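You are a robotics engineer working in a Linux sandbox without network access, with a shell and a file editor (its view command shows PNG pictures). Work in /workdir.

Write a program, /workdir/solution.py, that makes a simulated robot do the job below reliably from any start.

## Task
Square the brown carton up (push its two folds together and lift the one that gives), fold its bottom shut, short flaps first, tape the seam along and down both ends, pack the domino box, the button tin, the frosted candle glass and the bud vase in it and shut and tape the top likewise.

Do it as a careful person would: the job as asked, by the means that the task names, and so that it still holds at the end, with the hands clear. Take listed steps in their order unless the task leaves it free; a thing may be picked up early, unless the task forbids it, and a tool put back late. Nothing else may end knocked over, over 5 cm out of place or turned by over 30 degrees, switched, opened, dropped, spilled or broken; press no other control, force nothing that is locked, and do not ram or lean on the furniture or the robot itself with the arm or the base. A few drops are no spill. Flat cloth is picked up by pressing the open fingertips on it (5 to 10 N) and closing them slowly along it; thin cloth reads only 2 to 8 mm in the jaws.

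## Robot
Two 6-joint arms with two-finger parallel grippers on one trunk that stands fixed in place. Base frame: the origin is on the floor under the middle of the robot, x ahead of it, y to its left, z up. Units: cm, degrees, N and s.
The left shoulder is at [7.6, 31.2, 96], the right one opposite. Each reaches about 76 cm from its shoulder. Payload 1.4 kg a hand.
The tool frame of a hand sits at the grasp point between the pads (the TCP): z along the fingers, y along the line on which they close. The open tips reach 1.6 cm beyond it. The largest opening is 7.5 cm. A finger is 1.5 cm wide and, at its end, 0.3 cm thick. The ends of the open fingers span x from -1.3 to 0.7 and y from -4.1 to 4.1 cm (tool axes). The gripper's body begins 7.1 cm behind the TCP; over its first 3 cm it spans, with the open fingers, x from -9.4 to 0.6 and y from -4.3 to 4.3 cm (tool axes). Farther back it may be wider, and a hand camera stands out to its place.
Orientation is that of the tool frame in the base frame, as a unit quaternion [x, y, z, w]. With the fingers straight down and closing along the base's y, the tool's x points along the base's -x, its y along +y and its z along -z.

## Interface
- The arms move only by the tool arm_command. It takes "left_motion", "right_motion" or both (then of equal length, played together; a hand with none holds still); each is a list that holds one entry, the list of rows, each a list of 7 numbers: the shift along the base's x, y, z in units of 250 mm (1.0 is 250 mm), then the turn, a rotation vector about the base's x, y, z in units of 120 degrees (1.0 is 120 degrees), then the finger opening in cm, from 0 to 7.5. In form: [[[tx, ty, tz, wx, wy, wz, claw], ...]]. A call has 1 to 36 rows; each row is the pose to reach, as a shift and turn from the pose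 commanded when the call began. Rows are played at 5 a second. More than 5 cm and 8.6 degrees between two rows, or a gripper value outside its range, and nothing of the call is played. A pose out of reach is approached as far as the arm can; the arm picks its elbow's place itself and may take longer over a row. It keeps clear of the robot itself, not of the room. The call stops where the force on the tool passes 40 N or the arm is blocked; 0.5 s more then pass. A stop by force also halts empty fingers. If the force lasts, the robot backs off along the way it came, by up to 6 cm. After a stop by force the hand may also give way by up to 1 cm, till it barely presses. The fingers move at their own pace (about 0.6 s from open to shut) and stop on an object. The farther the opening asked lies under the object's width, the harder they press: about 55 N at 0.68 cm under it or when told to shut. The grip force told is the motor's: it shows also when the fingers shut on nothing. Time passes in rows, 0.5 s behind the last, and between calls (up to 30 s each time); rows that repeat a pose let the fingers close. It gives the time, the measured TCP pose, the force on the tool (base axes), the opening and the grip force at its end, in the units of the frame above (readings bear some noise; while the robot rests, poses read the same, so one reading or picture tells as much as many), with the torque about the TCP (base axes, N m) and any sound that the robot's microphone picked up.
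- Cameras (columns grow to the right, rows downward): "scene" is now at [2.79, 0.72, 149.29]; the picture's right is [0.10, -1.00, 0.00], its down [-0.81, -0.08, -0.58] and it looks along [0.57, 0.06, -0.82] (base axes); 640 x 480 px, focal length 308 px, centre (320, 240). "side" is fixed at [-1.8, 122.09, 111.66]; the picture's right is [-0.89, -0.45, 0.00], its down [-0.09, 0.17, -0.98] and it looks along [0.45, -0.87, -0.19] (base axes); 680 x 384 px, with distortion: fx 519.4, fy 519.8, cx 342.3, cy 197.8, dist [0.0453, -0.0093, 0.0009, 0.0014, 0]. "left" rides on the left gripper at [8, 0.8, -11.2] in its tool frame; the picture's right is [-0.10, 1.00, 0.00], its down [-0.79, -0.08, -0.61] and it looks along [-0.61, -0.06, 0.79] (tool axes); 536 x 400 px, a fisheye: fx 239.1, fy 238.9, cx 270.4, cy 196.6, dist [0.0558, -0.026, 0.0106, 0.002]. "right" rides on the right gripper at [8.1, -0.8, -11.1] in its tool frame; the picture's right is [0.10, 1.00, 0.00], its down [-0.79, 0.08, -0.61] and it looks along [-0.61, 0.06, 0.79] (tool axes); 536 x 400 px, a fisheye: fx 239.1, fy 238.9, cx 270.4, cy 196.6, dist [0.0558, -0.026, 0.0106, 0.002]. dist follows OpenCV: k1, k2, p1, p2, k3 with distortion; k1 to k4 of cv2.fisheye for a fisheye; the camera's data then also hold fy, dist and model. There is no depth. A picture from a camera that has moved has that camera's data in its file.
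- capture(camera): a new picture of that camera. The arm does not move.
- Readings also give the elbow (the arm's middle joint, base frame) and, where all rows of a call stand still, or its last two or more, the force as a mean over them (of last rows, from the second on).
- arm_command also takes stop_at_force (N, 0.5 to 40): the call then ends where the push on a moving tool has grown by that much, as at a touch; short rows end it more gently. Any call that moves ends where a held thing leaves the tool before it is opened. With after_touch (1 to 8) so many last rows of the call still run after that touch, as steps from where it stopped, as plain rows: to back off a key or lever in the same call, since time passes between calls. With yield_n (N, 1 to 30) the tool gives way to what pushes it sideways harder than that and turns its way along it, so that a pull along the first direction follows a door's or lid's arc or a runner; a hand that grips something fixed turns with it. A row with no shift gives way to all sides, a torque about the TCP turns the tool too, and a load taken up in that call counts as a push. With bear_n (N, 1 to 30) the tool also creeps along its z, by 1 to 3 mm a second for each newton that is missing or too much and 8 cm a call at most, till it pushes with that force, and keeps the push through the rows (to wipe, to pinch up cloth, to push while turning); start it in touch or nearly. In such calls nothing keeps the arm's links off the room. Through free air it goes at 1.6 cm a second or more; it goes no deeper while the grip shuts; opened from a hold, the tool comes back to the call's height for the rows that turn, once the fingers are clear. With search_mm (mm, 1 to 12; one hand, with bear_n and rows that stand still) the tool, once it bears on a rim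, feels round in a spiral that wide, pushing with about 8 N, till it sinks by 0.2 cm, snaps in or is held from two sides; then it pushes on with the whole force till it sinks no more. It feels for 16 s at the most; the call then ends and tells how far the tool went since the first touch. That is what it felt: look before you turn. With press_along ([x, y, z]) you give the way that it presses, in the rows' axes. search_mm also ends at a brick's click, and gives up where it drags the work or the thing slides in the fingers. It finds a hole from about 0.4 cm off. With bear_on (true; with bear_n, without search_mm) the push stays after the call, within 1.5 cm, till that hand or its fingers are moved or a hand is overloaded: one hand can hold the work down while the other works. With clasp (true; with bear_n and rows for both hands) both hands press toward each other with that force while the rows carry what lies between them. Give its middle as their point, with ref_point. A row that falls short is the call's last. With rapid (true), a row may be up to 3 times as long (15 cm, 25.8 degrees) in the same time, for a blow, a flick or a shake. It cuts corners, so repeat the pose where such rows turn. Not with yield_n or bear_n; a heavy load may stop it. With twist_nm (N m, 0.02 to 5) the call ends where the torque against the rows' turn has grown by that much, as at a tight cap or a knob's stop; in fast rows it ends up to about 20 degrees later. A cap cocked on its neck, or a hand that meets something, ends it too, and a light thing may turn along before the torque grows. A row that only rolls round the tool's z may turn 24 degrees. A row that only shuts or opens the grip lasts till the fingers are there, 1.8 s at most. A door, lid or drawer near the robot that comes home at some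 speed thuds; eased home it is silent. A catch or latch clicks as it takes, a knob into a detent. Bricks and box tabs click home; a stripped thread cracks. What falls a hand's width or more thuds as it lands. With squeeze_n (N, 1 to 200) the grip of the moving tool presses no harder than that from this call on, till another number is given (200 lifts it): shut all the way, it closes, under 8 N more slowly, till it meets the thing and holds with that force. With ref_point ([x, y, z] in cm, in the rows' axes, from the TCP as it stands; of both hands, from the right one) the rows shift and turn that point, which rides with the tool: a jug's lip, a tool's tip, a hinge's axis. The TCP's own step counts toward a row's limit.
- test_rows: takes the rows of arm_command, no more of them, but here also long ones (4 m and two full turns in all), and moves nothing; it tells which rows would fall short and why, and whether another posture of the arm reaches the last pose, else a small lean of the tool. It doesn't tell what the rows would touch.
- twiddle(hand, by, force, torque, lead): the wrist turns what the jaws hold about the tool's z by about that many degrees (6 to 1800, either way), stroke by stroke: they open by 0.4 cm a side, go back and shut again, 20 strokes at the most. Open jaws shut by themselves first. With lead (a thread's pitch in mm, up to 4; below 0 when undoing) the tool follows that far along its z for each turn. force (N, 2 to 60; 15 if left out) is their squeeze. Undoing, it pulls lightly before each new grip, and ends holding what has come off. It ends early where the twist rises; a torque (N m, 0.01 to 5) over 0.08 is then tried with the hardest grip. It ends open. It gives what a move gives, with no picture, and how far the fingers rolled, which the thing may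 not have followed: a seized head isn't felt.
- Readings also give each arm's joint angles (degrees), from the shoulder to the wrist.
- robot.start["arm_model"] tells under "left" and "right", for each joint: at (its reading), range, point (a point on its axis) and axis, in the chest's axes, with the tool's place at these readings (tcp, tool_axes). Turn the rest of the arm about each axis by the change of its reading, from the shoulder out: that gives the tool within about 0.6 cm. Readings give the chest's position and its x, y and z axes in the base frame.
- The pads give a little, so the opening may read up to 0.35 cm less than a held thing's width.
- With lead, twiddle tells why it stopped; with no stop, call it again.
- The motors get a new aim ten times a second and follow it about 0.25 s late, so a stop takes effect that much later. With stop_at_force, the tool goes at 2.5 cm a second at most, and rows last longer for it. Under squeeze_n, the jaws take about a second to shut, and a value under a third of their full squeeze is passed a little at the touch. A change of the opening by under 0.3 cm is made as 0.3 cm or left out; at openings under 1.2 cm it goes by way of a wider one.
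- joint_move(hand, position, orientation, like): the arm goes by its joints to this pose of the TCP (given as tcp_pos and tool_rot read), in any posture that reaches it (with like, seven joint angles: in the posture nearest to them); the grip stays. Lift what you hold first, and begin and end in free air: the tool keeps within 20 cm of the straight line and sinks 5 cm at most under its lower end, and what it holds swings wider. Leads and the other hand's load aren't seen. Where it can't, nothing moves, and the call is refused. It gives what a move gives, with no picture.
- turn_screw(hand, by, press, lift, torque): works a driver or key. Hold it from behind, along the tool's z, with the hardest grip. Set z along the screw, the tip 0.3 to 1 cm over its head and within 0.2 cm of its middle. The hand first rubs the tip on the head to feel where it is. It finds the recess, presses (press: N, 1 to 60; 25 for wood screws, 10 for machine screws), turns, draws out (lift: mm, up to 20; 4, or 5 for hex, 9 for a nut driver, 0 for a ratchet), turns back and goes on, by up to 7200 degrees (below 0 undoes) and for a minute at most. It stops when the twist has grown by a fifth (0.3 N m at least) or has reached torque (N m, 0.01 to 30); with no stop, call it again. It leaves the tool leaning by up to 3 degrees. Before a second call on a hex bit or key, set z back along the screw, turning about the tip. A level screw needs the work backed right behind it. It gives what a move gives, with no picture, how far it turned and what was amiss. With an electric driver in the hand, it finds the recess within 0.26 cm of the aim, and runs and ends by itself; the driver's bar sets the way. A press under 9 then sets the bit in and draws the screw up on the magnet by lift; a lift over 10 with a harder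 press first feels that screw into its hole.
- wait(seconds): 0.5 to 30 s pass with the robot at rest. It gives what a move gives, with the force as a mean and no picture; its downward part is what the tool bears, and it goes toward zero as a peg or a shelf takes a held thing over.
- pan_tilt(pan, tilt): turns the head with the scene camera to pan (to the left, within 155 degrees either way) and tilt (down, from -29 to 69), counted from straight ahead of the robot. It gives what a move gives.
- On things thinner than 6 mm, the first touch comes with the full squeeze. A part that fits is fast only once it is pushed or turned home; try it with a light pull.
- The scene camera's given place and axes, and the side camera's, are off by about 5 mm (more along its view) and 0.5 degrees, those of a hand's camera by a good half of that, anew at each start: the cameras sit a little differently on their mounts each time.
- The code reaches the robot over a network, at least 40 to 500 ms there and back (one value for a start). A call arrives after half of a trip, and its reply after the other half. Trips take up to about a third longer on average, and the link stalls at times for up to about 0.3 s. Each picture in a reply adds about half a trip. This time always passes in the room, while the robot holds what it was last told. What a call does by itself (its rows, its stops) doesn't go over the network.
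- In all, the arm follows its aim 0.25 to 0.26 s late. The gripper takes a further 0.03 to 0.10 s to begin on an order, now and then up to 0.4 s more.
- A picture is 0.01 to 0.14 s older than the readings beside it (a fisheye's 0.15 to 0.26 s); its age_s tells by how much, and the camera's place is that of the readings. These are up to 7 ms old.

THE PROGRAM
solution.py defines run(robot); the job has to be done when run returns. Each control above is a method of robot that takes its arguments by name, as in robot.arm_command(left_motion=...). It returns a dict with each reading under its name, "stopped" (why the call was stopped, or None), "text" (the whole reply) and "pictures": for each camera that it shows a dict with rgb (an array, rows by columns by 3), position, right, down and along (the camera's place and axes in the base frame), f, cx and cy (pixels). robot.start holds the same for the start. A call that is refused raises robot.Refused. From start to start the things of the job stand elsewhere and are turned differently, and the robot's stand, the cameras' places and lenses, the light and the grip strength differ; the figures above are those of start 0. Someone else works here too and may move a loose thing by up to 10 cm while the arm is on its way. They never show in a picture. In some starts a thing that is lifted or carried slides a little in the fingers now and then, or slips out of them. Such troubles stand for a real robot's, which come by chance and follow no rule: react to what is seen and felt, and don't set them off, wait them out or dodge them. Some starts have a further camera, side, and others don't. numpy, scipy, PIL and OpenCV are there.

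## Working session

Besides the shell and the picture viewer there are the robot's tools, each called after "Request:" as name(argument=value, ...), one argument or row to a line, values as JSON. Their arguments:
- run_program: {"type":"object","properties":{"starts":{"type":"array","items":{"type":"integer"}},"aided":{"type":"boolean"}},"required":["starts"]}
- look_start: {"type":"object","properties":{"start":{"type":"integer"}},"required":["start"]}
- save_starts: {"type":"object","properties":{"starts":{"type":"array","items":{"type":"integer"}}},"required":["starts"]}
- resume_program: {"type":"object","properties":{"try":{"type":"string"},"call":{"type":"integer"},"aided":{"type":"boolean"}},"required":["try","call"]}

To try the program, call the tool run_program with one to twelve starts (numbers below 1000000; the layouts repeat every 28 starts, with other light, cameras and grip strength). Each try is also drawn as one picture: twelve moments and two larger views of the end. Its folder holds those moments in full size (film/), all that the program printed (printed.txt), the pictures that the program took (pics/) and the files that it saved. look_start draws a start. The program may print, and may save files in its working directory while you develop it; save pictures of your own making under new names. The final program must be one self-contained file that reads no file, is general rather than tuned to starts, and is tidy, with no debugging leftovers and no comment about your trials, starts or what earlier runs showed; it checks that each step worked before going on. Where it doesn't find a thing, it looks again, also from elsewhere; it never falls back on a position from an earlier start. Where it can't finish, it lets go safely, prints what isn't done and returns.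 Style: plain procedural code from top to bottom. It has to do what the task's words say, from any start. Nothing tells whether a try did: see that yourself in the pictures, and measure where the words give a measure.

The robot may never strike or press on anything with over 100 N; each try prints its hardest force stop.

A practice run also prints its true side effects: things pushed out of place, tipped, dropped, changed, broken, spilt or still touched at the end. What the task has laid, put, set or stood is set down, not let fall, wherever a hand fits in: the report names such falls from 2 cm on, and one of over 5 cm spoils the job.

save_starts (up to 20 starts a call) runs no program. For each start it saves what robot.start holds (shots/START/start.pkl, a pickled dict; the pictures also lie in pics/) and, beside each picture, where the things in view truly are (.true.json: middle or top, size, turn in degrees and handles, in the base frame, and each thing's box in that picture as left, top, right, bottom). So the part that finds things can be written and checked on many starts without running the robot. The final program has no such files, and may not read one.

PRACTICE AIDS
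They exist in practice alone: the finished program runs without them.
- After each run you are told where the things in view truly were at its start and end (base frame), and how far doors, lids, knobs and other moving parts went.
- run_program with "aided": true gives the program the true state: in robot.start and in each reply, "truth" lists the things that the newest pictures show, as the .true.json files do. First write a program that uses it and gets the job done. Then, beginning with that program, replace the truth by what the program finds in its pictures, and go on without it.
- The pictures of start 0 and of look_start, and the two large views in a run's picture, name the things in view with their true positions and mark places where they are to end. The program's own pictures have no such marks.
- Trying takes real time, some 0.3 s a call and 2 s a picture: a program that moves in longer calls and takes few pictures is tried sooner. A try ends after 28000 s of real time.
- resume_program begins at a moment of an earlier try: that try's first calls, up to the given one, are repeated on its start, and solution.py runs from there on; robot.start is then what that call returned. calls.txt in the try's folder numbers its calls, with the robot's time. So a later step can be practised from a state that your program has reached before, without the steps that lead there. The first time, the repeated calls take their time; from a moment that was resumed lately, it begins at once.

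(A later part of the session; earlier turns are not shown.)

```bash
cd /workdir && cat src/42_turn.py src/45_tape.py
```

```text
# ---------------------------------------------------------------- turning the carton over

def on_corner(hand, at, Q, pitch, gap, push):
    """The pose with the outer pad on a long wall, so far from the point at; the other finger is before the end wall."""
    s = SIDE[hand]
    B = Q @ rot(Y, pitch) @ rot(Z, -42 * s)
    R = frame(B[:, 0], -B[:, 2])
    tip = at + s * gap * Q[:, 1]
    p = tip - 1.6 * B[:, 0] - 3.0 * s * B[:, 1]
    return (*loaded(hand, p, R, push * (0.1 * Z - s * Q[:, 1]), R.T @ (tip - p)), 6.0)


def steer(mid, A, to, B):
    """Takes the long walls of the folded carton between the hands' outer pads, and slides and turns it over the table."""
    def at(hand, f, up, gap, push):
        Q = turned(f * rotvec(B @ A.T)) @ A @ rot(Z, -90)
        return on_corner(hand, mid + f * (to - mid) + up * Z, Q, 70, gap, push)

    def go(*steps, **how):
        move(**{hand: [at(hand, *step) for step in steps] for hand in SIDE}, **how); body()
    move(**{hand: swing(hand, at(hand, 0, 15, 11, 0)) + [at(hand, 0, 7, 10.5, 0)] for hand in SIDE})
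    go((0, 3.2, 10, 0), (0, 3.2, 7.9, 0), (0, 3.2, 7.9, 4), speed=5)
    go(*[(f, 3.2, 7.9, 4) for f in (0.25, 0.5, 0.75, 1, 1)], speed=6, turn=20)
    go((1, 3.2, 7.9, 0), (1, 3.6, 10, 0), (1, 15, 11, 0), speed=10)


def tip_over(mid, A, to):
    """Lifts the near end of the bottom-up carton between both hands, and stands the carton on its far end."""
    Q = A @ rot(Z, -90)
    ahead = Q[:, 0]

    def go(*steps, **how):
        move(**{hand: [on_corner(hand, at, Q, *step) for at, *step in steps] for hand in SIDE}, **how)
    start, end = mid - 7.3 * ahead + 0.5 * Z, vec(*to[:2], TABLE + 18.7)
    move(**{hand: swing(hand, on_corner(hand, start - 3 * ahead + 12 * Z, Q, 45, 11, 0)) for hand in SIDE})
    go((start - 2.5 * ahead + 4 * Z, 25, 10, 0), speed=10)
    go((start - 2.3 * ahead + 0.5 * Z, 16, 9.7, 0), speed=6)
    go(*[(start + 0.5 * ahead, 14, gap, push) for gap, push in ((9, 0), (7.9, 0), (7.9, 4))], speed=4); body()
    for f, up in ((0.1, 4), (0.3, 7), (0.5, 8), (0.75, 6), (1, 2.5)):
        go((start + f * (end - start) + up * Z, 14 + 76 * f, 7.9, 4.5), speed=8, turn=25); body()
    go((end - 0.5 * Z, 90, 7.9, 4), speed=4); body()
    go((end, 90, 7.9, 0), (end + Z, 90, 10, 0), (end + 9 * Z, 70, 14, 0), speed=6); body()


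def set_upright(root, A, to):
    """Pinches the upper short flap of the carton that stands on its end, and sets the carton on its bottom."""
    p, R = flap_grip(root, A, 8, 35)
    back = p - 7 * R[:, 2]
    move(right=swing('right', (back + 6 * Z, R, 7.5)))
    move(right=[(back + 0.5 * Z, R, 7.5), (p + 0.5 * Z, R, 7.5)], speed=8); body()
    pinch('right', 30); body()
    B, half = rot(Z, -90), rot(Z, (bearing(A[:, 0]) - 90) / 2)
    end = vec(*to[:2], TABLE + 10.05) + 11.17 * B[:, 0]
    steps = ((root + 5 * Z, A, 20), ((root + end) / 2 + 10 * Z, half, 60), (end + 6 * Z, B, 95))
    for step in steps:
        move(right=(*flap_grip(*step, 35), 0), speed=8, turn=30); body()
    move(right=(*flap_grip(end - 0.4 * Z, B, 92, 35), 0), speed=4); body()
    grip('right', 4)
    move(right=shifted('right', 8 * Z), speed=10); body()


# ---------------------------------------------------------------- the tape gun

# Points in the gun's own axes: toward its nose, toward its roll, and up as it lies on the table.
HANDLE = vec(-5.3, -1.72, -0.7)
ROLLER = vec(14.1, -5.1, 0)
# The two holds on the gun: the point that is gripped, and the tool's axes.
CARRYING = (vec(-8.5, -1.72, -0.7), DOWN)
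WORKING = (HANDLE, rot(Y, -10) @ DOWN @ rot(Z, 180))
ASIDE = -0.3 * X        # how far across the seam the left hand has to aim, as far as that has been felt


def gun_grasp(place, point, axes):
    B = rot(Z, place[1])
    return vec(*place[0][:2], TABLE + 2.6) + B @ point, B @ axes


def gun_at(mid, A, spot, tilt, ahead=0.0, down=0.0, roller=ROLLER):
    """The pose with the roller at a spot (across, along, up) of the carton, pushing along the seam and down.

    Where the arm would be nearly stretched, the gun is tilted less."""
    for slope in tilt - np.arange(11):
        nose, roll = A @ vec(0, -cos(slope), -sin(slope)), A @ vec(0, -sin(slope), cos(slope))
        B = np.column_stack([nose, roll, np.cross(nose, roll)])
        p, R = mid + A @ spot + B @ (HANDLE - roller), B @ WORKING[1]
        if joints_for('right', p, R)[0][2] > 48:
            break
    return (*loaded('right', p, R, ahead * A[:, 1] - down * Z, WORKING[1].T @ (roller - HANDLE)), 0)


def on_gun(points):
    """Where the arm's readings put these points of the gun in the hand."""
    p, R = pose('right')
    return p + (points - HANDLE) @ WORKING[1] @ R.T


def roller_astray(pic, A):
    """How far from where the arm's readings put it a picture shows the band of yellow tape under the roller."""
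    band = on_gun(ROLLER + rounded((0.3, -2.4), (0.3, 2.4), middle=(0.85, -0.7)))
    view = zoomed(pic, band, 5, 220)
    yellow = np.clip(-6 * view['tints'][..., 1] - 2, -1, 1)

    def worth(off):
        inside = paint(view, [band + A @ vec(*off, 0)]) > 0
        return yellow[inside].sum() / max(inside.sum(), 1) - spill(yellow, inside) - 0.003 * np.linalg.norm(off) ** 3
    starts = itertools.product((-2, 0, 2), range(-3, 4))
    off, shows = max((climb(worth, start, vec(0.8, 0.8)) for start in starts), key=lambda found: found[1])
    print('roller', off, shows * 10)
    return vec(*off, 0) * (shows > 0.1)


def tape_missing(mid, A):
    """How many cm of the seam and of the near end show no tape."""
    pic = picture('scene')
    line = [(0, along, 5.6) for along in np.arange(-10.5, 10.6, 0.5)] + [(0, 11.4, up) for up in np.arange(2, 4.6, 0.5)]
    pixels = project(pic, mid + (np.array(line)[:, None] + np.arange(-1.0, 1.1, 0.5)[:, None] * X) @ A.T).astype(np.float32)
    tape = cv2.remap(likeness(pic['tints'], 'orange').astype(np.float32), pixels[..., 0], pixels[..., 1], cv2.INTER_LINEAR)
    print('tape', ''.join('%d' % np.clip(5 * (v + 1), 0, 9) for v in tape.mean(1)))
    return 0.5 * (tape.mean(1) < 0.3).sum()


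def tape(mid, A, strokes):
    """Holds the flaps shut and runs the gun up the far end, along the seam and down the near end.

    The stroke is added to strokes once the far end is taped. Before each edge the push is taken off, or the soft
    arm would fling the roller over it."""
    roller = ROLLER.copy()  # where the roller truly is in the gun's axes, as far as that has been seen and felt
    trim = np.zeros(3)      # how much farther the arm has to be sent to get it to a spot
    sounds = []

    def go(along, up, tilt, ahead=0.0, down=0.0, free=(0, 0)):
        spot, droop = vec(0, along, up), 3 * (roller - ROLLER)[1]
        sounds.append(move(right=gun_at(mid, A, spot + trim, tilt + droop, ahead, down, roller), speed=5, turn=20))
        at = A.T @ (on_gun(roller) - mid)
        trim[:] = np.clip(trim + np.clip(spot - at, -2, 2) * vec(0.4, *free), -2.5, 2.5)
        roll_log((along, up, tilt, ahead, down), at, trim, sounds[-1] + ' ' + str(roller - ROLLER))
        if abs(at[0]) > 3 or (down > 3 and (at[2] < 4 or at[1] < along - 2.5)):
            raise Trouble('the roller has left the seam')
        return at

    def truly_off(by):
        roller[:] += WORKING[1] @ pose('right')[1].T @ A @ by

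    def astride_seam(along, up, down, width, lean, ahead=0.0):
        return tips_at('left', mid + A @ (ASIDE + vec(0, along, up)), leaning(-A @ rot(Z, -24) @ Y, lean), width, ahead * A[:, 1] - down * Z)

    def beside_seam(across, up, down, lean, ahead=0.0):
        return tips_at('left', mid + A @ vec(across, -2, up), leaning(-A[:, 0], lean), 6, ahead * A[:, 1] - down * Z)

    # Shut the flaps, and see where the carton and the roller have got to.
    move(left=swing('left', astride_seam(5.5, 16, 0, 7.5, 34)))
    move(left=[astride_seam(5.5, *step) for step in ((9.5, 0, 7.5, 34), (7.5, 10, 7.5, 34), (6, 16, 6, 34), (6, 18, 5.5, 34, -1.5))], speed=6); angles()
    across, _, up = A.T @ (fingertips('left') - mid) - ASIDE
    print('press', across, up, ASIDE[0])
    if abs(across) > 1.5 or up < 3.8:
        ASIDE[0] = np.clip(ASIDE[0] - np.sign(across), -2.3, 1.7)
        raise Trouble('a finger has slipped off its flap')
    move(right=swing('right', gun_at(mid, A, vec(-14, -12, 12), 72)), speed=12, turn=30)
    move(right=gun_at(mid, A, vec(-8.5, -12, 9), 77), speed=5)
    call('wait', seconds=1)
    pic = picture('scene')
    _, shows, numbers = fit_carton(pic, vec(*carton_numbers()[:4], 90, 90, 90, 90))
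    print('held', shows * 10, numbers, numbers[:3] - carton_numbers()[:3])
    if shows < 0.5 or (numbers[4:6].min() < 75 and not strokes):
        ASIDE[0] = np.clip(ASIDE[0] - np.clip(across, -1, 1), -2.3, 1.7)
        raise Trouble('the flaps do not lie shut')
    expect(mid=numbers[:2], turn=numbers[2], flaps=[90, 90, 90, 90])
    mid, A = vec(*numbers[:2], mid[2]), rot(Z, numbers[2]); mark('aim')
    truly_off(roller_astray(pic, A) - (0.25, -0.5, 1.0)[len(strokes) % 3] * X)

    # The far end. Fresh tape is heard to rip off the roll; if it is not, the roller is too far to one side.
    go(-15, 8, 78)
    for dodge in (0, 1.1, -2.2):
        truly_off(dodge * X)
        go(-14.5, 0.4, 84)
        go(-14.5, -0.8, 84, free=(0, 0.6))
        sounds.clear()
        at, up = go(-12.6, -0.8, 84, 7), -0.8
        while at[2] < 3.5 and up < 8:
            up += 1.2 if at[2] < 1.5 else 0.7
            at = go(-12.6, up, 84, 7)
        if 'rip' in ''.join(sounds):
            break
        go(-13.5, up, 84)
    else:
        raise Trouble('the tape does not stick to the far end')
    strokes.append(mid)
    up = min(up, at[2] + 0.5)
    at = go(-12.6, up, 83, 1.5)
    truly_off(np.clip(-12.3 - at[1], -1.5, 1) * (at[1] < -10.6) * Y)
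    while at[2] < 5.8 and up < 12:
        up += 0.8
        at = go(-12.6, up, 83, 1.5)

    # The seam. Halfway, the left hand makes way for the gun.
    for _ in range(6):
        if go(-9.6, 6.9, 80, 0, 0.5, (0.5, 0))[1] > -10.3:
            break
    for along, tilt, down in ((-10.2, 77, 4), (-10.0, 75, 8), (-7.5, 73, 9)):
        go(along, 6.7, tilt, 0, down, (0.6, 0))
    move(left=astride_seam(6, 6, 14, 5.5, 47), speed=6, turn=20)
    at = go(-3, 6.7, 72, 0, 9, (0.6, 0))
    truly_off(vec(-0.15, 0, 6.5 - at[2])); mark('half')
    move(left=[astride_seam(7, 6, 0, 5.5, 47), astride_seam(8, 8.5, 0, 5.5, 47)], speed=8); angles()
    move(left=[shifted('left', 12 * A[:, 0], 6), beside_seam(13, 10, 0, 47)])
    move(left=[beside_seam(*step, 47) for step in ((6, 8, 0), (5.7, 6, 0), (5.7, 6, 17))], speed=6); angles()
    for along, tilt, down in ((3, 55, 9), (7, 46, 9), (10.2, 41, 8)):
        truly_off((6.5 - go(along, 6.7, tilt, 0, down, (0.6, 0))[2]) * Z)

    # The near end, with the left hand back by the seam, and a tilt that brings the blade to the tape.
    move(left=[beside_seam(*step) for step in ((5.7, 6, 0, 47), (5.7, 8, 0, 47), (2, 8, 0, 34), (2, 6, 0, 34), (2, 6, 20, 34),
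                                               (2, 6, 20, 34, 2.5))], speed=8); angles()
    go(11.0, 6.7, 40, 0, 3)
    truly_off(0.55 * X)
    for along, up in ((14.2, 6.9), (14.2, 3.8), (13.4, 3.4)):
        go(along, up, 38, free=(0.6, 0.6 * (up < 5)))
    for up, push in ((3.3, 3), (3.3, 7), (1.5, 7), (0.2, 7), (0.2, 7), (0.2, 7)):
        if go(12.6, up, 38 if up > 3 else 41, -push, 0, (0, 0.6))[2] < 0.7:
            break
    for tilt, push in ((46, 6), (51, 4.5), (55, 3)):
        if 'snap' not in ''.join(sounds).split('rip')[-1]:
            go(12.6, 0.3, tilt, -push)
    move(right=gun_at(mid, A, vec(0, 16, 2), 50, roller=roller), speed=5)
    move(right=[gun_at(mid, A, vec(0, 17, 13), 55), gun_at(mid, A, vec(-15, 9, 14), 48)], speed=12)
    move(left=[beside_seam(*step) for step in ((2, 6, 20, 34), (2, 6, 0, 34), (9, 15, 0, 47))], speed=8); angles()
```

```bash
cd /workdir && cat src/50_things.py src/60_job.py
```

```text
# ---------------------------------------------------------------- the things to pack

def footprint(name):
    """Balls that cover a thing's foot."""
    (middle, axes, half) = block_of(name)
    return np.array([(*(middle + f * (half[0] - half[1] + 0.6) * axes[:, 0])[:2], TABLE, half[1]) for f in (-1, 0, 1)])


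def grasp_pose(name, place, hold):
    """The hand's pose for a hold (way round, lean, way beyond the middle, skew, slant) of a thing at a place."""
    (middle, turn), (way, lean, beyond, skew, slant) = place, hold
    along = rot(Z, turn + way) @ X
    p = vec(*middle[:2], TABLE + THINGS[name]['height'] + abs(slant) / 35) + beyond * along
    return p, rot(along, slant) @ leaning(rot(Z, skew) @ along, lean)


def around(name, later=False):
    """The blocks that stand around a thing: now, or later when its turn to be packed has come."""
    gone = ['carton', 'tape gun'] + list(THINGS)[:list(THINGS).index(name)] if later else []
    come = [(vec(*PLACES['packing'], TABLE), np.eye(3), vec(9, 12.5, 18)), block_of('tape gun', PLACES['gun ready'])] if later else []
    return [block_of(other) for other in WORLD if other not in gone + [name]] + come + [side_wall()]


def ease(hand, p, R, blocks, width=7.5):
    """How much room, in cm, a pose leaves to the joints' ends and to everything around."""
    joints = min(room(hand, p, R), room(hand, p + 5 * Z, R) + 4) / 4
    if joints < 0.5:
        return joints - 5
    fist = hand_balls(hand, p, R, width)
    balls = np.vstack([fist, arm_balls(hand, p, R)])
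    gaps = [gap_to_block(balls, *block) for block in blocks]
    return min(2.5, joints, *gaps, (balls[:, 2] - balls[:, 3]).min() - TABLE + 1, gap_to_trunk(fist))


def best_holds(hand, name, place, holds, blocks):
    """The holds that will do, each behind its worth and its hand, the best first."""
    rated = [(ease(hand, *grasp_pose(name, place, hold), blocks), hold) for hold in holds]
    return sorted(((gap - abs(hold[1] - 35) / 100 - abs(hold[2]) / 20 - abs(hold[3]) / 15 - abs(hold[4]) / 8, hand, hold)
                   for gap, hold in rated if gap > 1), reverse=True)


def packing_holds(name, later=False):
    thing, found = THINGS[name], []
    for hand, (beyond, _, _) in thing['hands'].items():
        turns = itertools.product(range(-90, 91, 10), [0]) if is_round(name) else itertools.product((0, 180), (0, -12, 12))
        found += best_holds(hand, name, WORLD[name], [(way, thing['lean'], beyond, skew, 0) for way, skew in turns], around(name, later))
    return sorted(found, reverse=True)


def any_holds(hand, name, place, blocks):
    end = SIZE[name][0] / 2 - 2
    if is_round(name):
        holds = itertools.product(range(-90, 91, 15), (20, 35, 45, 52, 60), [0], [0], [0])
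    else:
        holds = itertools.product((0, 180), (0, 15, 30, 42, 52), (0, -end, end), (0, -12, 12, -22, 22), (0, -14, 14))
    return best_holds(hand, name, place, holds, blocks)


def free_spots(name, zones):
    """Spots on the table that are clear of the zones and of all else, with their distance from the nearest."""
    blocks = zones + around(name)
    spots = []
    for x, y in itertools.product(np.arange(28, 70, 3.0), np.arange(-56, 57, 3.0)):
        ball = vec(x, y, TABLE + 0.5, SIZE[name][0] / 2)[None]
        gap = min(*(gap_to_block(ball, *block) for block in blocks), inside_table(ball[0]) - ball[0, 3] - 2)
        if gap > 2 and min(np.hypot(x - 6, y - 30), np.hypot(x - 6, y + 30)) < 63:
            spots.append((min(gap, 6), vec(x, y)))
    return spots


def plan_shift(name, zones, handy_only):
    """A hand, a hold and a new place for a thing; if may be, one where it can be taken for packing."""
    thing, plans = THINGS[name], []
    spots, now, later = free_spots(name, zones), around(name), around(name, True)
    for hand in SIDE:
        holds, packer = any_holds(hand, name, WORLD[name], now), hand if hand in thing['hands'] else OTHER[hand]
        for (worth, _, hold), (gap, spot) in itertools.product(holds[:1] + holds[1:9:3], spots):
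            outward = bearing(spot - vec(6, 30 * SIDE[packer]))
            for swivel in (0, -25, 25):
                place = (spot, outward + swivel - hold[0])
                there = ease(hand, *grasp_pose(name, place, (*hold[:3], 0, 0)), now)
                if there > 1.2:
                    handy = ease(packer, *grasp_pose(name, place, (hold[0], thing['lean'], thing['hands'][packer][0], 0, 0)), later)
                    far = np.linalg.norm(spot - WORLD[name][0][:2])
                    use = min(handy, 2) if handy > 1.5 else -np.linalg.norm(spot - vec(6, 30 * SIDE[packer])) / 3
                    if handy > 1.5 or not handy_only:
                        plans.append((worth + there + use + gap / 3 - far / 40 - abs(swivel) / 100, hand, hold, place))
    return max(plans, key=lambda plan: plan[0])[1:] if plans else None


def shift(name, zones, handy_only=False):
    """Puts a thing where it is out of the zones and handy. Tells whether there was a way to take hold of it."""
    plan = plan_shift(name, zones, handy_only)
    print('plan', name, plan)
    if plan:
        hand, hold, place = plan
        take(hand, name, *grasp_pose(name, WORLD[name], hold))
        rise(hand, 0)
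        set_down(hand, *grasp_pose(name, place, (*hold[:3], 0, 0)))
        WORLD[name] = (place[0], 0 if is_round(name) else place[1])
        rest(hand)
    return bool(plan)


def plan_draw(name):
    """A hand, its axes and a way along which a flat thing can be drawn to where it can be gripped."""
    (middle, turn), blocks, plans = WORLD[name], around(name), []
    top = vec(*middle[:2], TABLE + SIZE[name][2])
    for heading in range(75, 286, 15):
        for far in range(2, 25, 2):
            way = far * rot(Z, heading) @ X
            if min(gap_to_block(footprint(name) + vec(*way, 0), *block) for block in blocks) < 0.9:
                break
            holds = [any_holds(hand, name, (top + way, turn), blocks)[:1] for hand in SIDE] if far % 4 == 0 else []
            plans += [(worth - far / 8, way) for found in holds for worth, *_ in found]
    for _, way in sorted(plans, key=lambda plan: -plan[0]):
        poses = []
        for hand, lean, roll in itertools.product(SIDE, (35, 45, 55), (-90, 0, 90)):
            R = leaning(unit(top - vec(6, 30 * SIDE[hand], top[2])), lean) @ rot(Z, roll)
            poses.append((min(ease(hand, top + f * way - 1.5 * R[:, 2], R, blocks, 0) for f in (0, 0.5, 1)) - lean / 200, hand, R))
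        gap, hand, R = max(poses, key=lambda one: one[0])
        if gap > 1:
            return hand, R, way
    return None


def draw_nearer(name):
    """Presses on a flat thing that cannot be gripped where it lies, and slides it over the table."""
    plan = None if is_round(name) else plan_draw(name)
    print('draw', name, plan)
    if plan:
        hand, R, way = plan
        top = vec(*WORLD[name][0][:2], TABLE + SIZE[name][2])

        def on(f, up, down=0.0):
            return tips_at(hand, top + f * way + up * Z, R, 0, down * (0.4 * unit(way) * (f > 0) - Z))
        move(**{hand: swing(hand, hover(hand, *on(0, 0))) + [on(0, 7), on(0, 2)]})
        move(**{hand: on(0, 0, 4)}, speed=3)
        move(**{hand: [on(0.1, 0, 4), on(1, 0, 4)]}, speed=5)
        move(**{hand: on(1, 1)}, speed=8)
        rise(hand, 0)
        rest(hand)
        WORLD[name] = (top + way, WORLD[name][1])
    return bool(plan)


def free_up(name, zones):
    """For a thing that no hand can grip: moves off its nearest neighbour, or else slides it to a better place."""
    middle = WORLD[name][0][:2]
    if any(any_holds(hand, name, WORLD[name], around(name)) for hand in SIDE):
        return False
    near = (vec(*middle, TABLE) - 3 * X, np.eye(3), vec(14, 14, 5))
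    apart = sorted((np.linalg.norm(WORLD[other][0][:2] - middle), other) for other in THINGS if other in WORLD and other != name)
    return any(shift(other, zones + [near]) for far, other in apart if far < 13) or draw_nearer(name)


def put_in(hand, name, mid, A):
    """Sets the thing in the hand down in the carton, close to the wall; where it lands on something, closer still.

    The hand goes in and out through the middle of the opening."""
    thing = THINGS[name]
    _, across, along = thing['hands'][hand]
    closer = 1.2 * A @ unit(vec(across, along * is_round(name), 0))
    ahead, width = -SIDE[hand] * A[:, 1], opening(hand) + 0.9
    slant = rot(A[:, 1], -np.sign(across) * 12)
    R = slant @ leaning(ahead, thing['lean'])
    p = vec(*mid[:2], TABLE + 1.15 + thing['height']) + A @ vec(across, along, 0)
    entry = vec(*mid[:2], p[2]) + (2.2 + thing['lean'] / 12) * ahead + 0.35 * across * A[:, 0]
    top = vec(*entry[:2], TABLE + 19.5 + thing['height'])
    move(**{hand: swing(hand, (top + 2 * Z, R, 0)) + [(top, R, 0)]}, speed=15)
    angles(); tell(name)
    move(**{hand: [(entry + 12 * Z, R, 0), (entry + 6 * Z, R, 0), (p + 4 * Z, R, 0)]}, speed=8)
    for _ in range(3):
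        angles(); tell(name)
        move(**{hand: (p - 0.7 * Z, R, 0)}, speed=4)
        angles(); tell(name)
        if pose(hand)[0][2] < p[2] + 1.7:
            break
        move(**{hand: [(p + 4.7 * Z, R, 0), (p + 4.7 * Z + closer, R, 0)]}, speed=6)
        p = p + closer
    else:
        move(**{hand: [(entry + 7 * Z, R, 0), (top, R, 0)]}, speed=8)
        raise Trouble(f'the {name} does not go down to the bottom of the carton')
    del WORLD[name]
    PACKED.append(name)
    let_go(hand, width)
    move(**{hand: [(p + 3.5 * slant[:, 2], R, width), (entry + 7 * Z, R, width), (top, R, width)]}, speed=8)
    angles(); tell(name)


# ---------------------------------------------------------------- the job

def choose_places():
    """Places for the work on the carton: within both arms' reach, on the table, and clear of the shakers."""
    (ahead, beside), flat, nearest = WORLD['tall shaker'][0][:2], CARTON['mid'], EDGES['near']
    folding = vec(max(42.0, nearest + 9.5), min(-3.5, beside - 21))
    PLACES.update(flat=vec(np.clip(flat[0], max(43.5, nearest + 11.5), np.clip(nearest + 28, 45, 48)), beside - 34.5, TABLE),
                  folding=folding, packing=vec(max(43.0, folding[0]), folding[1]))
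    for end, least, across in (('bottom', 46.0, min(0.0, beside - np.interp(ahead, (33, 39), (30.5, 20)))), ('top', nearest + 13, min(2.0, beside - 20))):
        PLACES[end] = vec(max(least, 6 + np.sqrt(49 ** 2 - (across + 30) ** 2)), across)


def gun_ease(place, hold):
    return ease('right', *gun_grasp(place, *hold), [side_wall()])


def gun_place(turns, *holds):
    """A place for the gun, as far right as the wall and the wrist allow for these holds."""
    ahead = max(32.0, EDGES['near'] + 12)
    for aside, turn in itertools.product(np.arange(13, 24, 0.5), turns):
        middle = vec(ahead, EDGES['right'] + aside, 0) - rot(Z, turn) @ HANDLE
        if min(gun_ease((middle, turn + off), hold) for hold in holds for off in (-6, 3)) > 1.2:
            return middle[:2], turn
    raise Trouble('there is no place for the tape gun')


def work_zones():
    """Blocks on the table that the carton and the hands are going to sweep."""
    start, turn, goal = vec(*CARTON['mid'][:2], TABLE), CARTON['turn'], PLACES['flat']
    zones = [(start + f * (goal - start), rot(Z, (1 - f) * turn), vec(12.6, 18.7, 5)) for f in np.arange(1, 7) / 6]
    return zones + [(goal + 3.5 * X, np.eye(3), vec(8, 29, 5)), (vec(45.5, PLACES['folding'][1] + 1, TABLE), np.eye(3), vec(13, 17.5, 5)),
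                    block_of('tape gun', PLACES['gun ready'])]


# Each of the following steps looks first. It tells that its work is done, or else it does the next part of it.

def survey():
    rest('left', 'right')
    call('pan_tilt', pan=0, tilt=55)
    look_for('carton', 'tape gun', 'tall shaker')
    choose_places(); print(PLACES)
    calibrate()
    EDGES.clear()
    look_for('carton', 'tape gun', *THINGS)
    PLACES.update({'gun aside': gun_place([5], CARRYING), 'gun ready': gun_place(range(10, 60, 2), CARRYING, WORKING)}); print(PLACES['gun aside'], PLACES['gun ready'])
    return True


def move_gun(place):
    """Lays the tape gun at one of its places. If it has come to lie a little askew there, the hand aims off the other way."""
    look_for('tape gun')
    middle, turn = found = WORLD['tape gun']
    to = PLACES.get(place, found)
    askew = wrap(turn - to[1])
    there = np.linalg.norm(middle[:2] - to[0][:2]) < 3 and abs(askew) < 15
    if there and (place != 'gun ready' or gun_ease(found, WORKING) > -0.5):
        return True
    take('right', 'tape gun', *gun_grasp(found, *CARRYING))
    PLACES.setdefault('gun home', found)
    move(right=shifted('right', 4 * Z), speed=6)
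    lower('right', *gun_grasp((to[0], to[1] - np.clip(askew, -10, 10) * there), *CARRYING))
    WORLD['tape gun'] = to
    rest('right')


def make_room():
    """Takes the things out of the way, as far as that can be done."""
    see_carton()
    look()
    zones = work_zones()
    in_the_way = [name for name in THINGS if min(gap_to_block(footprint(name), *zone) for zone in zones) < 1]
    return not (any(shift(name, zones) for name in in_the_way) or any(free_up(name, zones) for name in in_the_way))


def place_flat():
    mid, _ = see_carton()
    off, turn = PLACES['flat'][:2] - mid[:2], wrap(CARTON['turn'])
    if -2.5 < off[0] < 1.5 and abs(off[1]) < 1.5 and abs(turn) < 6:
        return True
    part = min(1.0, 38 / max(abs(turn), 1))
    to = vec(*(mid[:2] + part * off), TABLE)
    expect(mid=to, turn=turn * (1 - part))
    drag(vec(*mid[:2], TABLE), to, -part * turn)
    rest('left', 'right')


def prepare(name):
    """While the carton is still flat: puts a thing where it can be taken for packing, as far as that can be done."""
    look_for(name)
    return packing_holds(name, later=True) or not (shift(name, work_zones(), handy_only=True) or free_up(name, work_zones()))


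def open_carton(widths):
    """Squares the flat carton up, stands it bottom up, and folds the first short flap, which keeps it square."""
    mid, A = see_carton()
    shear, goal = CARTON['shear'], vec(*PLACES['folding'], TABLE + 12.6)
    across = 7.67 * rot(Z, shear) @ X
    if CARTON['stance'] is STANDING:
        if abs(shear) < 15 and CARTON['flaps'][2] > 55:
            return True
        take_far_flap(mid + A @ across + 5.1 * Z, A, goal + across + 5.1 * Z)
    elif shear > -70 and np.abs(mid - PLACES['flat'])[:2].max() < 7 and abs(wrap(CARTON['turn'])) < 20:
        expect(stance=STANDING, mid=goal, turn=0.0)
        stand_up(mid + A @ (LYING @ across - 5.1 * X), A, goal + across + 5.1 * Z)
    else:
        if place_flat():
            expect(mid=mid + 2 * A[:, 1], shear=-55.0)
            square_up(vec(*mid[:2], TABLE), A, next(widths))
            rest('left', 'right')
        return False
    expect(mid=goal, turn=0.0, shear=-5.0)
    if shear < -20:
        bend_walls(goal, shear); mark('bent')
    expect(shear=-2.0, flaps=[0, 0, 75, 0])
    fold_first(goal, CARTON['flaps'][2])
    rest('left', 'right')


def in_place(mid, A, place, turn, slack, bring=turn_carton):
    """Tells whether the standing carton is at a place, within so many cm and degrees. If not, it is brought there.

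    A flap and the arm give before the carton slides, so a short pull on a flap aims beyond the place."""
    off, askew = place - mid[:2], wrap(turn - CARTON['turn'])
    if np.linalg.norm(off) < slack[0] and abs(askew) < slack[1]:
        return True
    expect(mid=place, turn=turn)
    beyond = bring is turn_carton and abs(askew) < 25
    bring(mid, A, vec(*(place + beyond * capped(off, 1.8)), mid[2]), rot(Z, turn + beyond * np.clip(askew / 2, -3, 3)))
    rest('left', 'right')
    return False


def shut_short_flaps(begun):
    """Folds the short flaps in. At the top they cannot be bent far, so the far long flap has to keep them down."""
    mid, A = see_carton()
    (far, near, left, right), top = CARTON['flaps'], CARTON['shut']
    if min(left, right) > 70 and (far > 20 or not top):
        return True
    if not in_place(mid, A, PLACES['packing' if top else 'folding'], -3.0 * top, (4.5, 11 if top else 13)):
        return False
    begun.append('left' if left < 25 else 'right' if right < 25 else 'both')
    if begun[-2:] == [begun[-1]] * 2 and min(left, right) < 25:
        begun.clear()
        spread_long(mid, A)
    elif left < 25:
        expect(flaps=[far, near, 50, right])
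        fold('left', mid, A, Y)
    elif right < 25:
        expect(flaps=[far, near, left, 50])
        fold('right', mid, A, -Y, 30)
    elif top:
        expect(flaps=[far, near, 55, 75])
        crease_down(mid, A, left=97, right=135)
        expect(flaps=[29, near, 85, 85])
        catch_short(mid, A, np.clip(far - 4, 0, 20))
    else:
        expect(flaps=[far, near, 90, 90])
        crease_down(mid, A, left=165, right=165)
    rest('left', 'right')


def shut_long_flaps(folded):
    mid, A = see_carton()
    flaps, top = list(CARTON['flaps']), CARTON['shut']
    sides = [side for side in ((0, 1) if top else (1, 0)) if side not in folded or (flaps[side] < 43 and folded.count(side) < 3)]
    if not sides:
        return True
    if not folded and not in_place(mid, A, PLACES['top' if top else 'bottom'], TAPING, (3, 8)):
        return False
    flaps[sides[0]] = 48
    expect(flaps=flaps)
    fold(('left', 'right')[sides[0]], mid, A, (X, -X)[sides[0]])
    folded.append(sides[0])
    rest('left', 'right')


def seal(strokes):
    """Tapes the flaps shut. While the tape leaves a gap, one more stroke is made a little to the side."""
    mid, A = see_carton()
    if strokes and min(CARTON['flaps'][:2]) > 70 and tape_missing(mid, A) < 1:
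        return True
    if len(strokes) < 5 and in_place(mid, A, PLACES['top' if CARTON['shut'] else 'bottom'], TAPING, (3.5, 5), steer) and move_gun('gun ready'):
        take('right', 'tape gun', *gun_grasp(WORLD['tape gun'], *WORKING))
        move(right=shifted('right', 4 * Z), speed=6)
        move(right=shifted('right', 18 * Z), speed=12)
        tape(*see_carton(), strokes)
        set_down('right', *TAKEN['right'])
        rest('left', 'right')


def turn_over():
    mid, A = see_carton()
    if CARTON['stance'] is ON_END:
        expect(stance=STANDING, mid=PLACES['packing'], turn=0.0)
        set_upright(mid + 11.17 * Z - 4.7 * A[:, 0], A, PLACES['packing'])
    elif CARTON['shut']:
        return in_place(mid, A, PLACES['packing'], 0.0, (3.5, 10))
    elif in_place(mid, A, vec(48.5, PLACES['folding'][1] + 1), 88.0, (2.5, 7.5), steer):
        expect(stance=ON_END, shut=True, mid=PLACES['folding'] + vec(2, 2.5), turn=CARTON['turn'] - 90, flaps=[0, 0, 0, 0])
        tip_over(mid, A, PLACES['folding'] + vec(2, 2.5))
    rest('left', 'right')


def pack(name):
    mid, A = see_carton()
    if name in PACKED or not in_place(mid, A, PLACES['packing'], 0.0, (4.5, 13)):
        return name in PACKED
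    look_for(name)
    holds = packing_holds(name)
    print('pack hold', holds[:1])
    if holds:
        _, hand, hold = holds[0]
        take(hand, name, *grasp_pose(name, WORLD[name], hold))
        rise(hand, 0)
        put_in(hand, name, mid, A)
        rest(hand)
    elif not (shift(name, []) or free_up(name, [])):
        raise Trouble(f'there is no way to take hold of the {name}')


def insist(tries, step, *arguments):
    """Repeats a step till it finds its work done, and tells whether it did. After a mishap the hands let go first."""
    mishap = False
    for number in range(tries + 1):
        try:
            if mishap:
                withdraw()
            mishap = False
            if number < tries and step(*arguments):
                return True
        except Trouble as trouble:
            print('Trouble:', trouble)
            mishap = True
    return False


def run(robot):
    dev_begin(robot)
    widths = itertools.cycle(((0.4, 1.3), (0.4, 1.05), (0.4, 1.55), (0.0, 1.3), (0.7, 1.3)))
    work = [('finding the things', 3, survey),
            ('laying the tape gun aside', 6, move_gun, 'gun aside'),
            ('making room', 12, make_room),
            ('sliding the flat carton into place', 8, place_flat),
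            *[(f'laying the {name} ready', 6, prepare, name) for name in THINGS],
            ('making room', 6, make_room),
            ('squaring the carton up', 14, open_carton, widths),
            ('folding the short bottom flaps', 10, shut_short_flaps, []),
            ('folding the long bottom flaps', 10, shut_long_flaps, []),
            ('taping the bottom', 15, seal, []),
            ('turning the carton over', 11, turn_over),
            *[(f'packing the {name}', 9, pack, name) for name in THINGS],
            ('folding the short top flaps', 12, shut_short_flaps, []),
            ('folding the long top flaps', 10, shut_long_flaps, []),
            ('taping the top', 15, seal, [])]
    while work and insist(*work[0][1:]):
        del work[0]
    undone = [task[0] for task in work]
    if not insist(6, move_gun, 'gun home'):
        undone.append('putting the tape gun back')
    print('Not done: ' + ', '.join(undone) if undone else 'The carton is packed and taped shut.')
```

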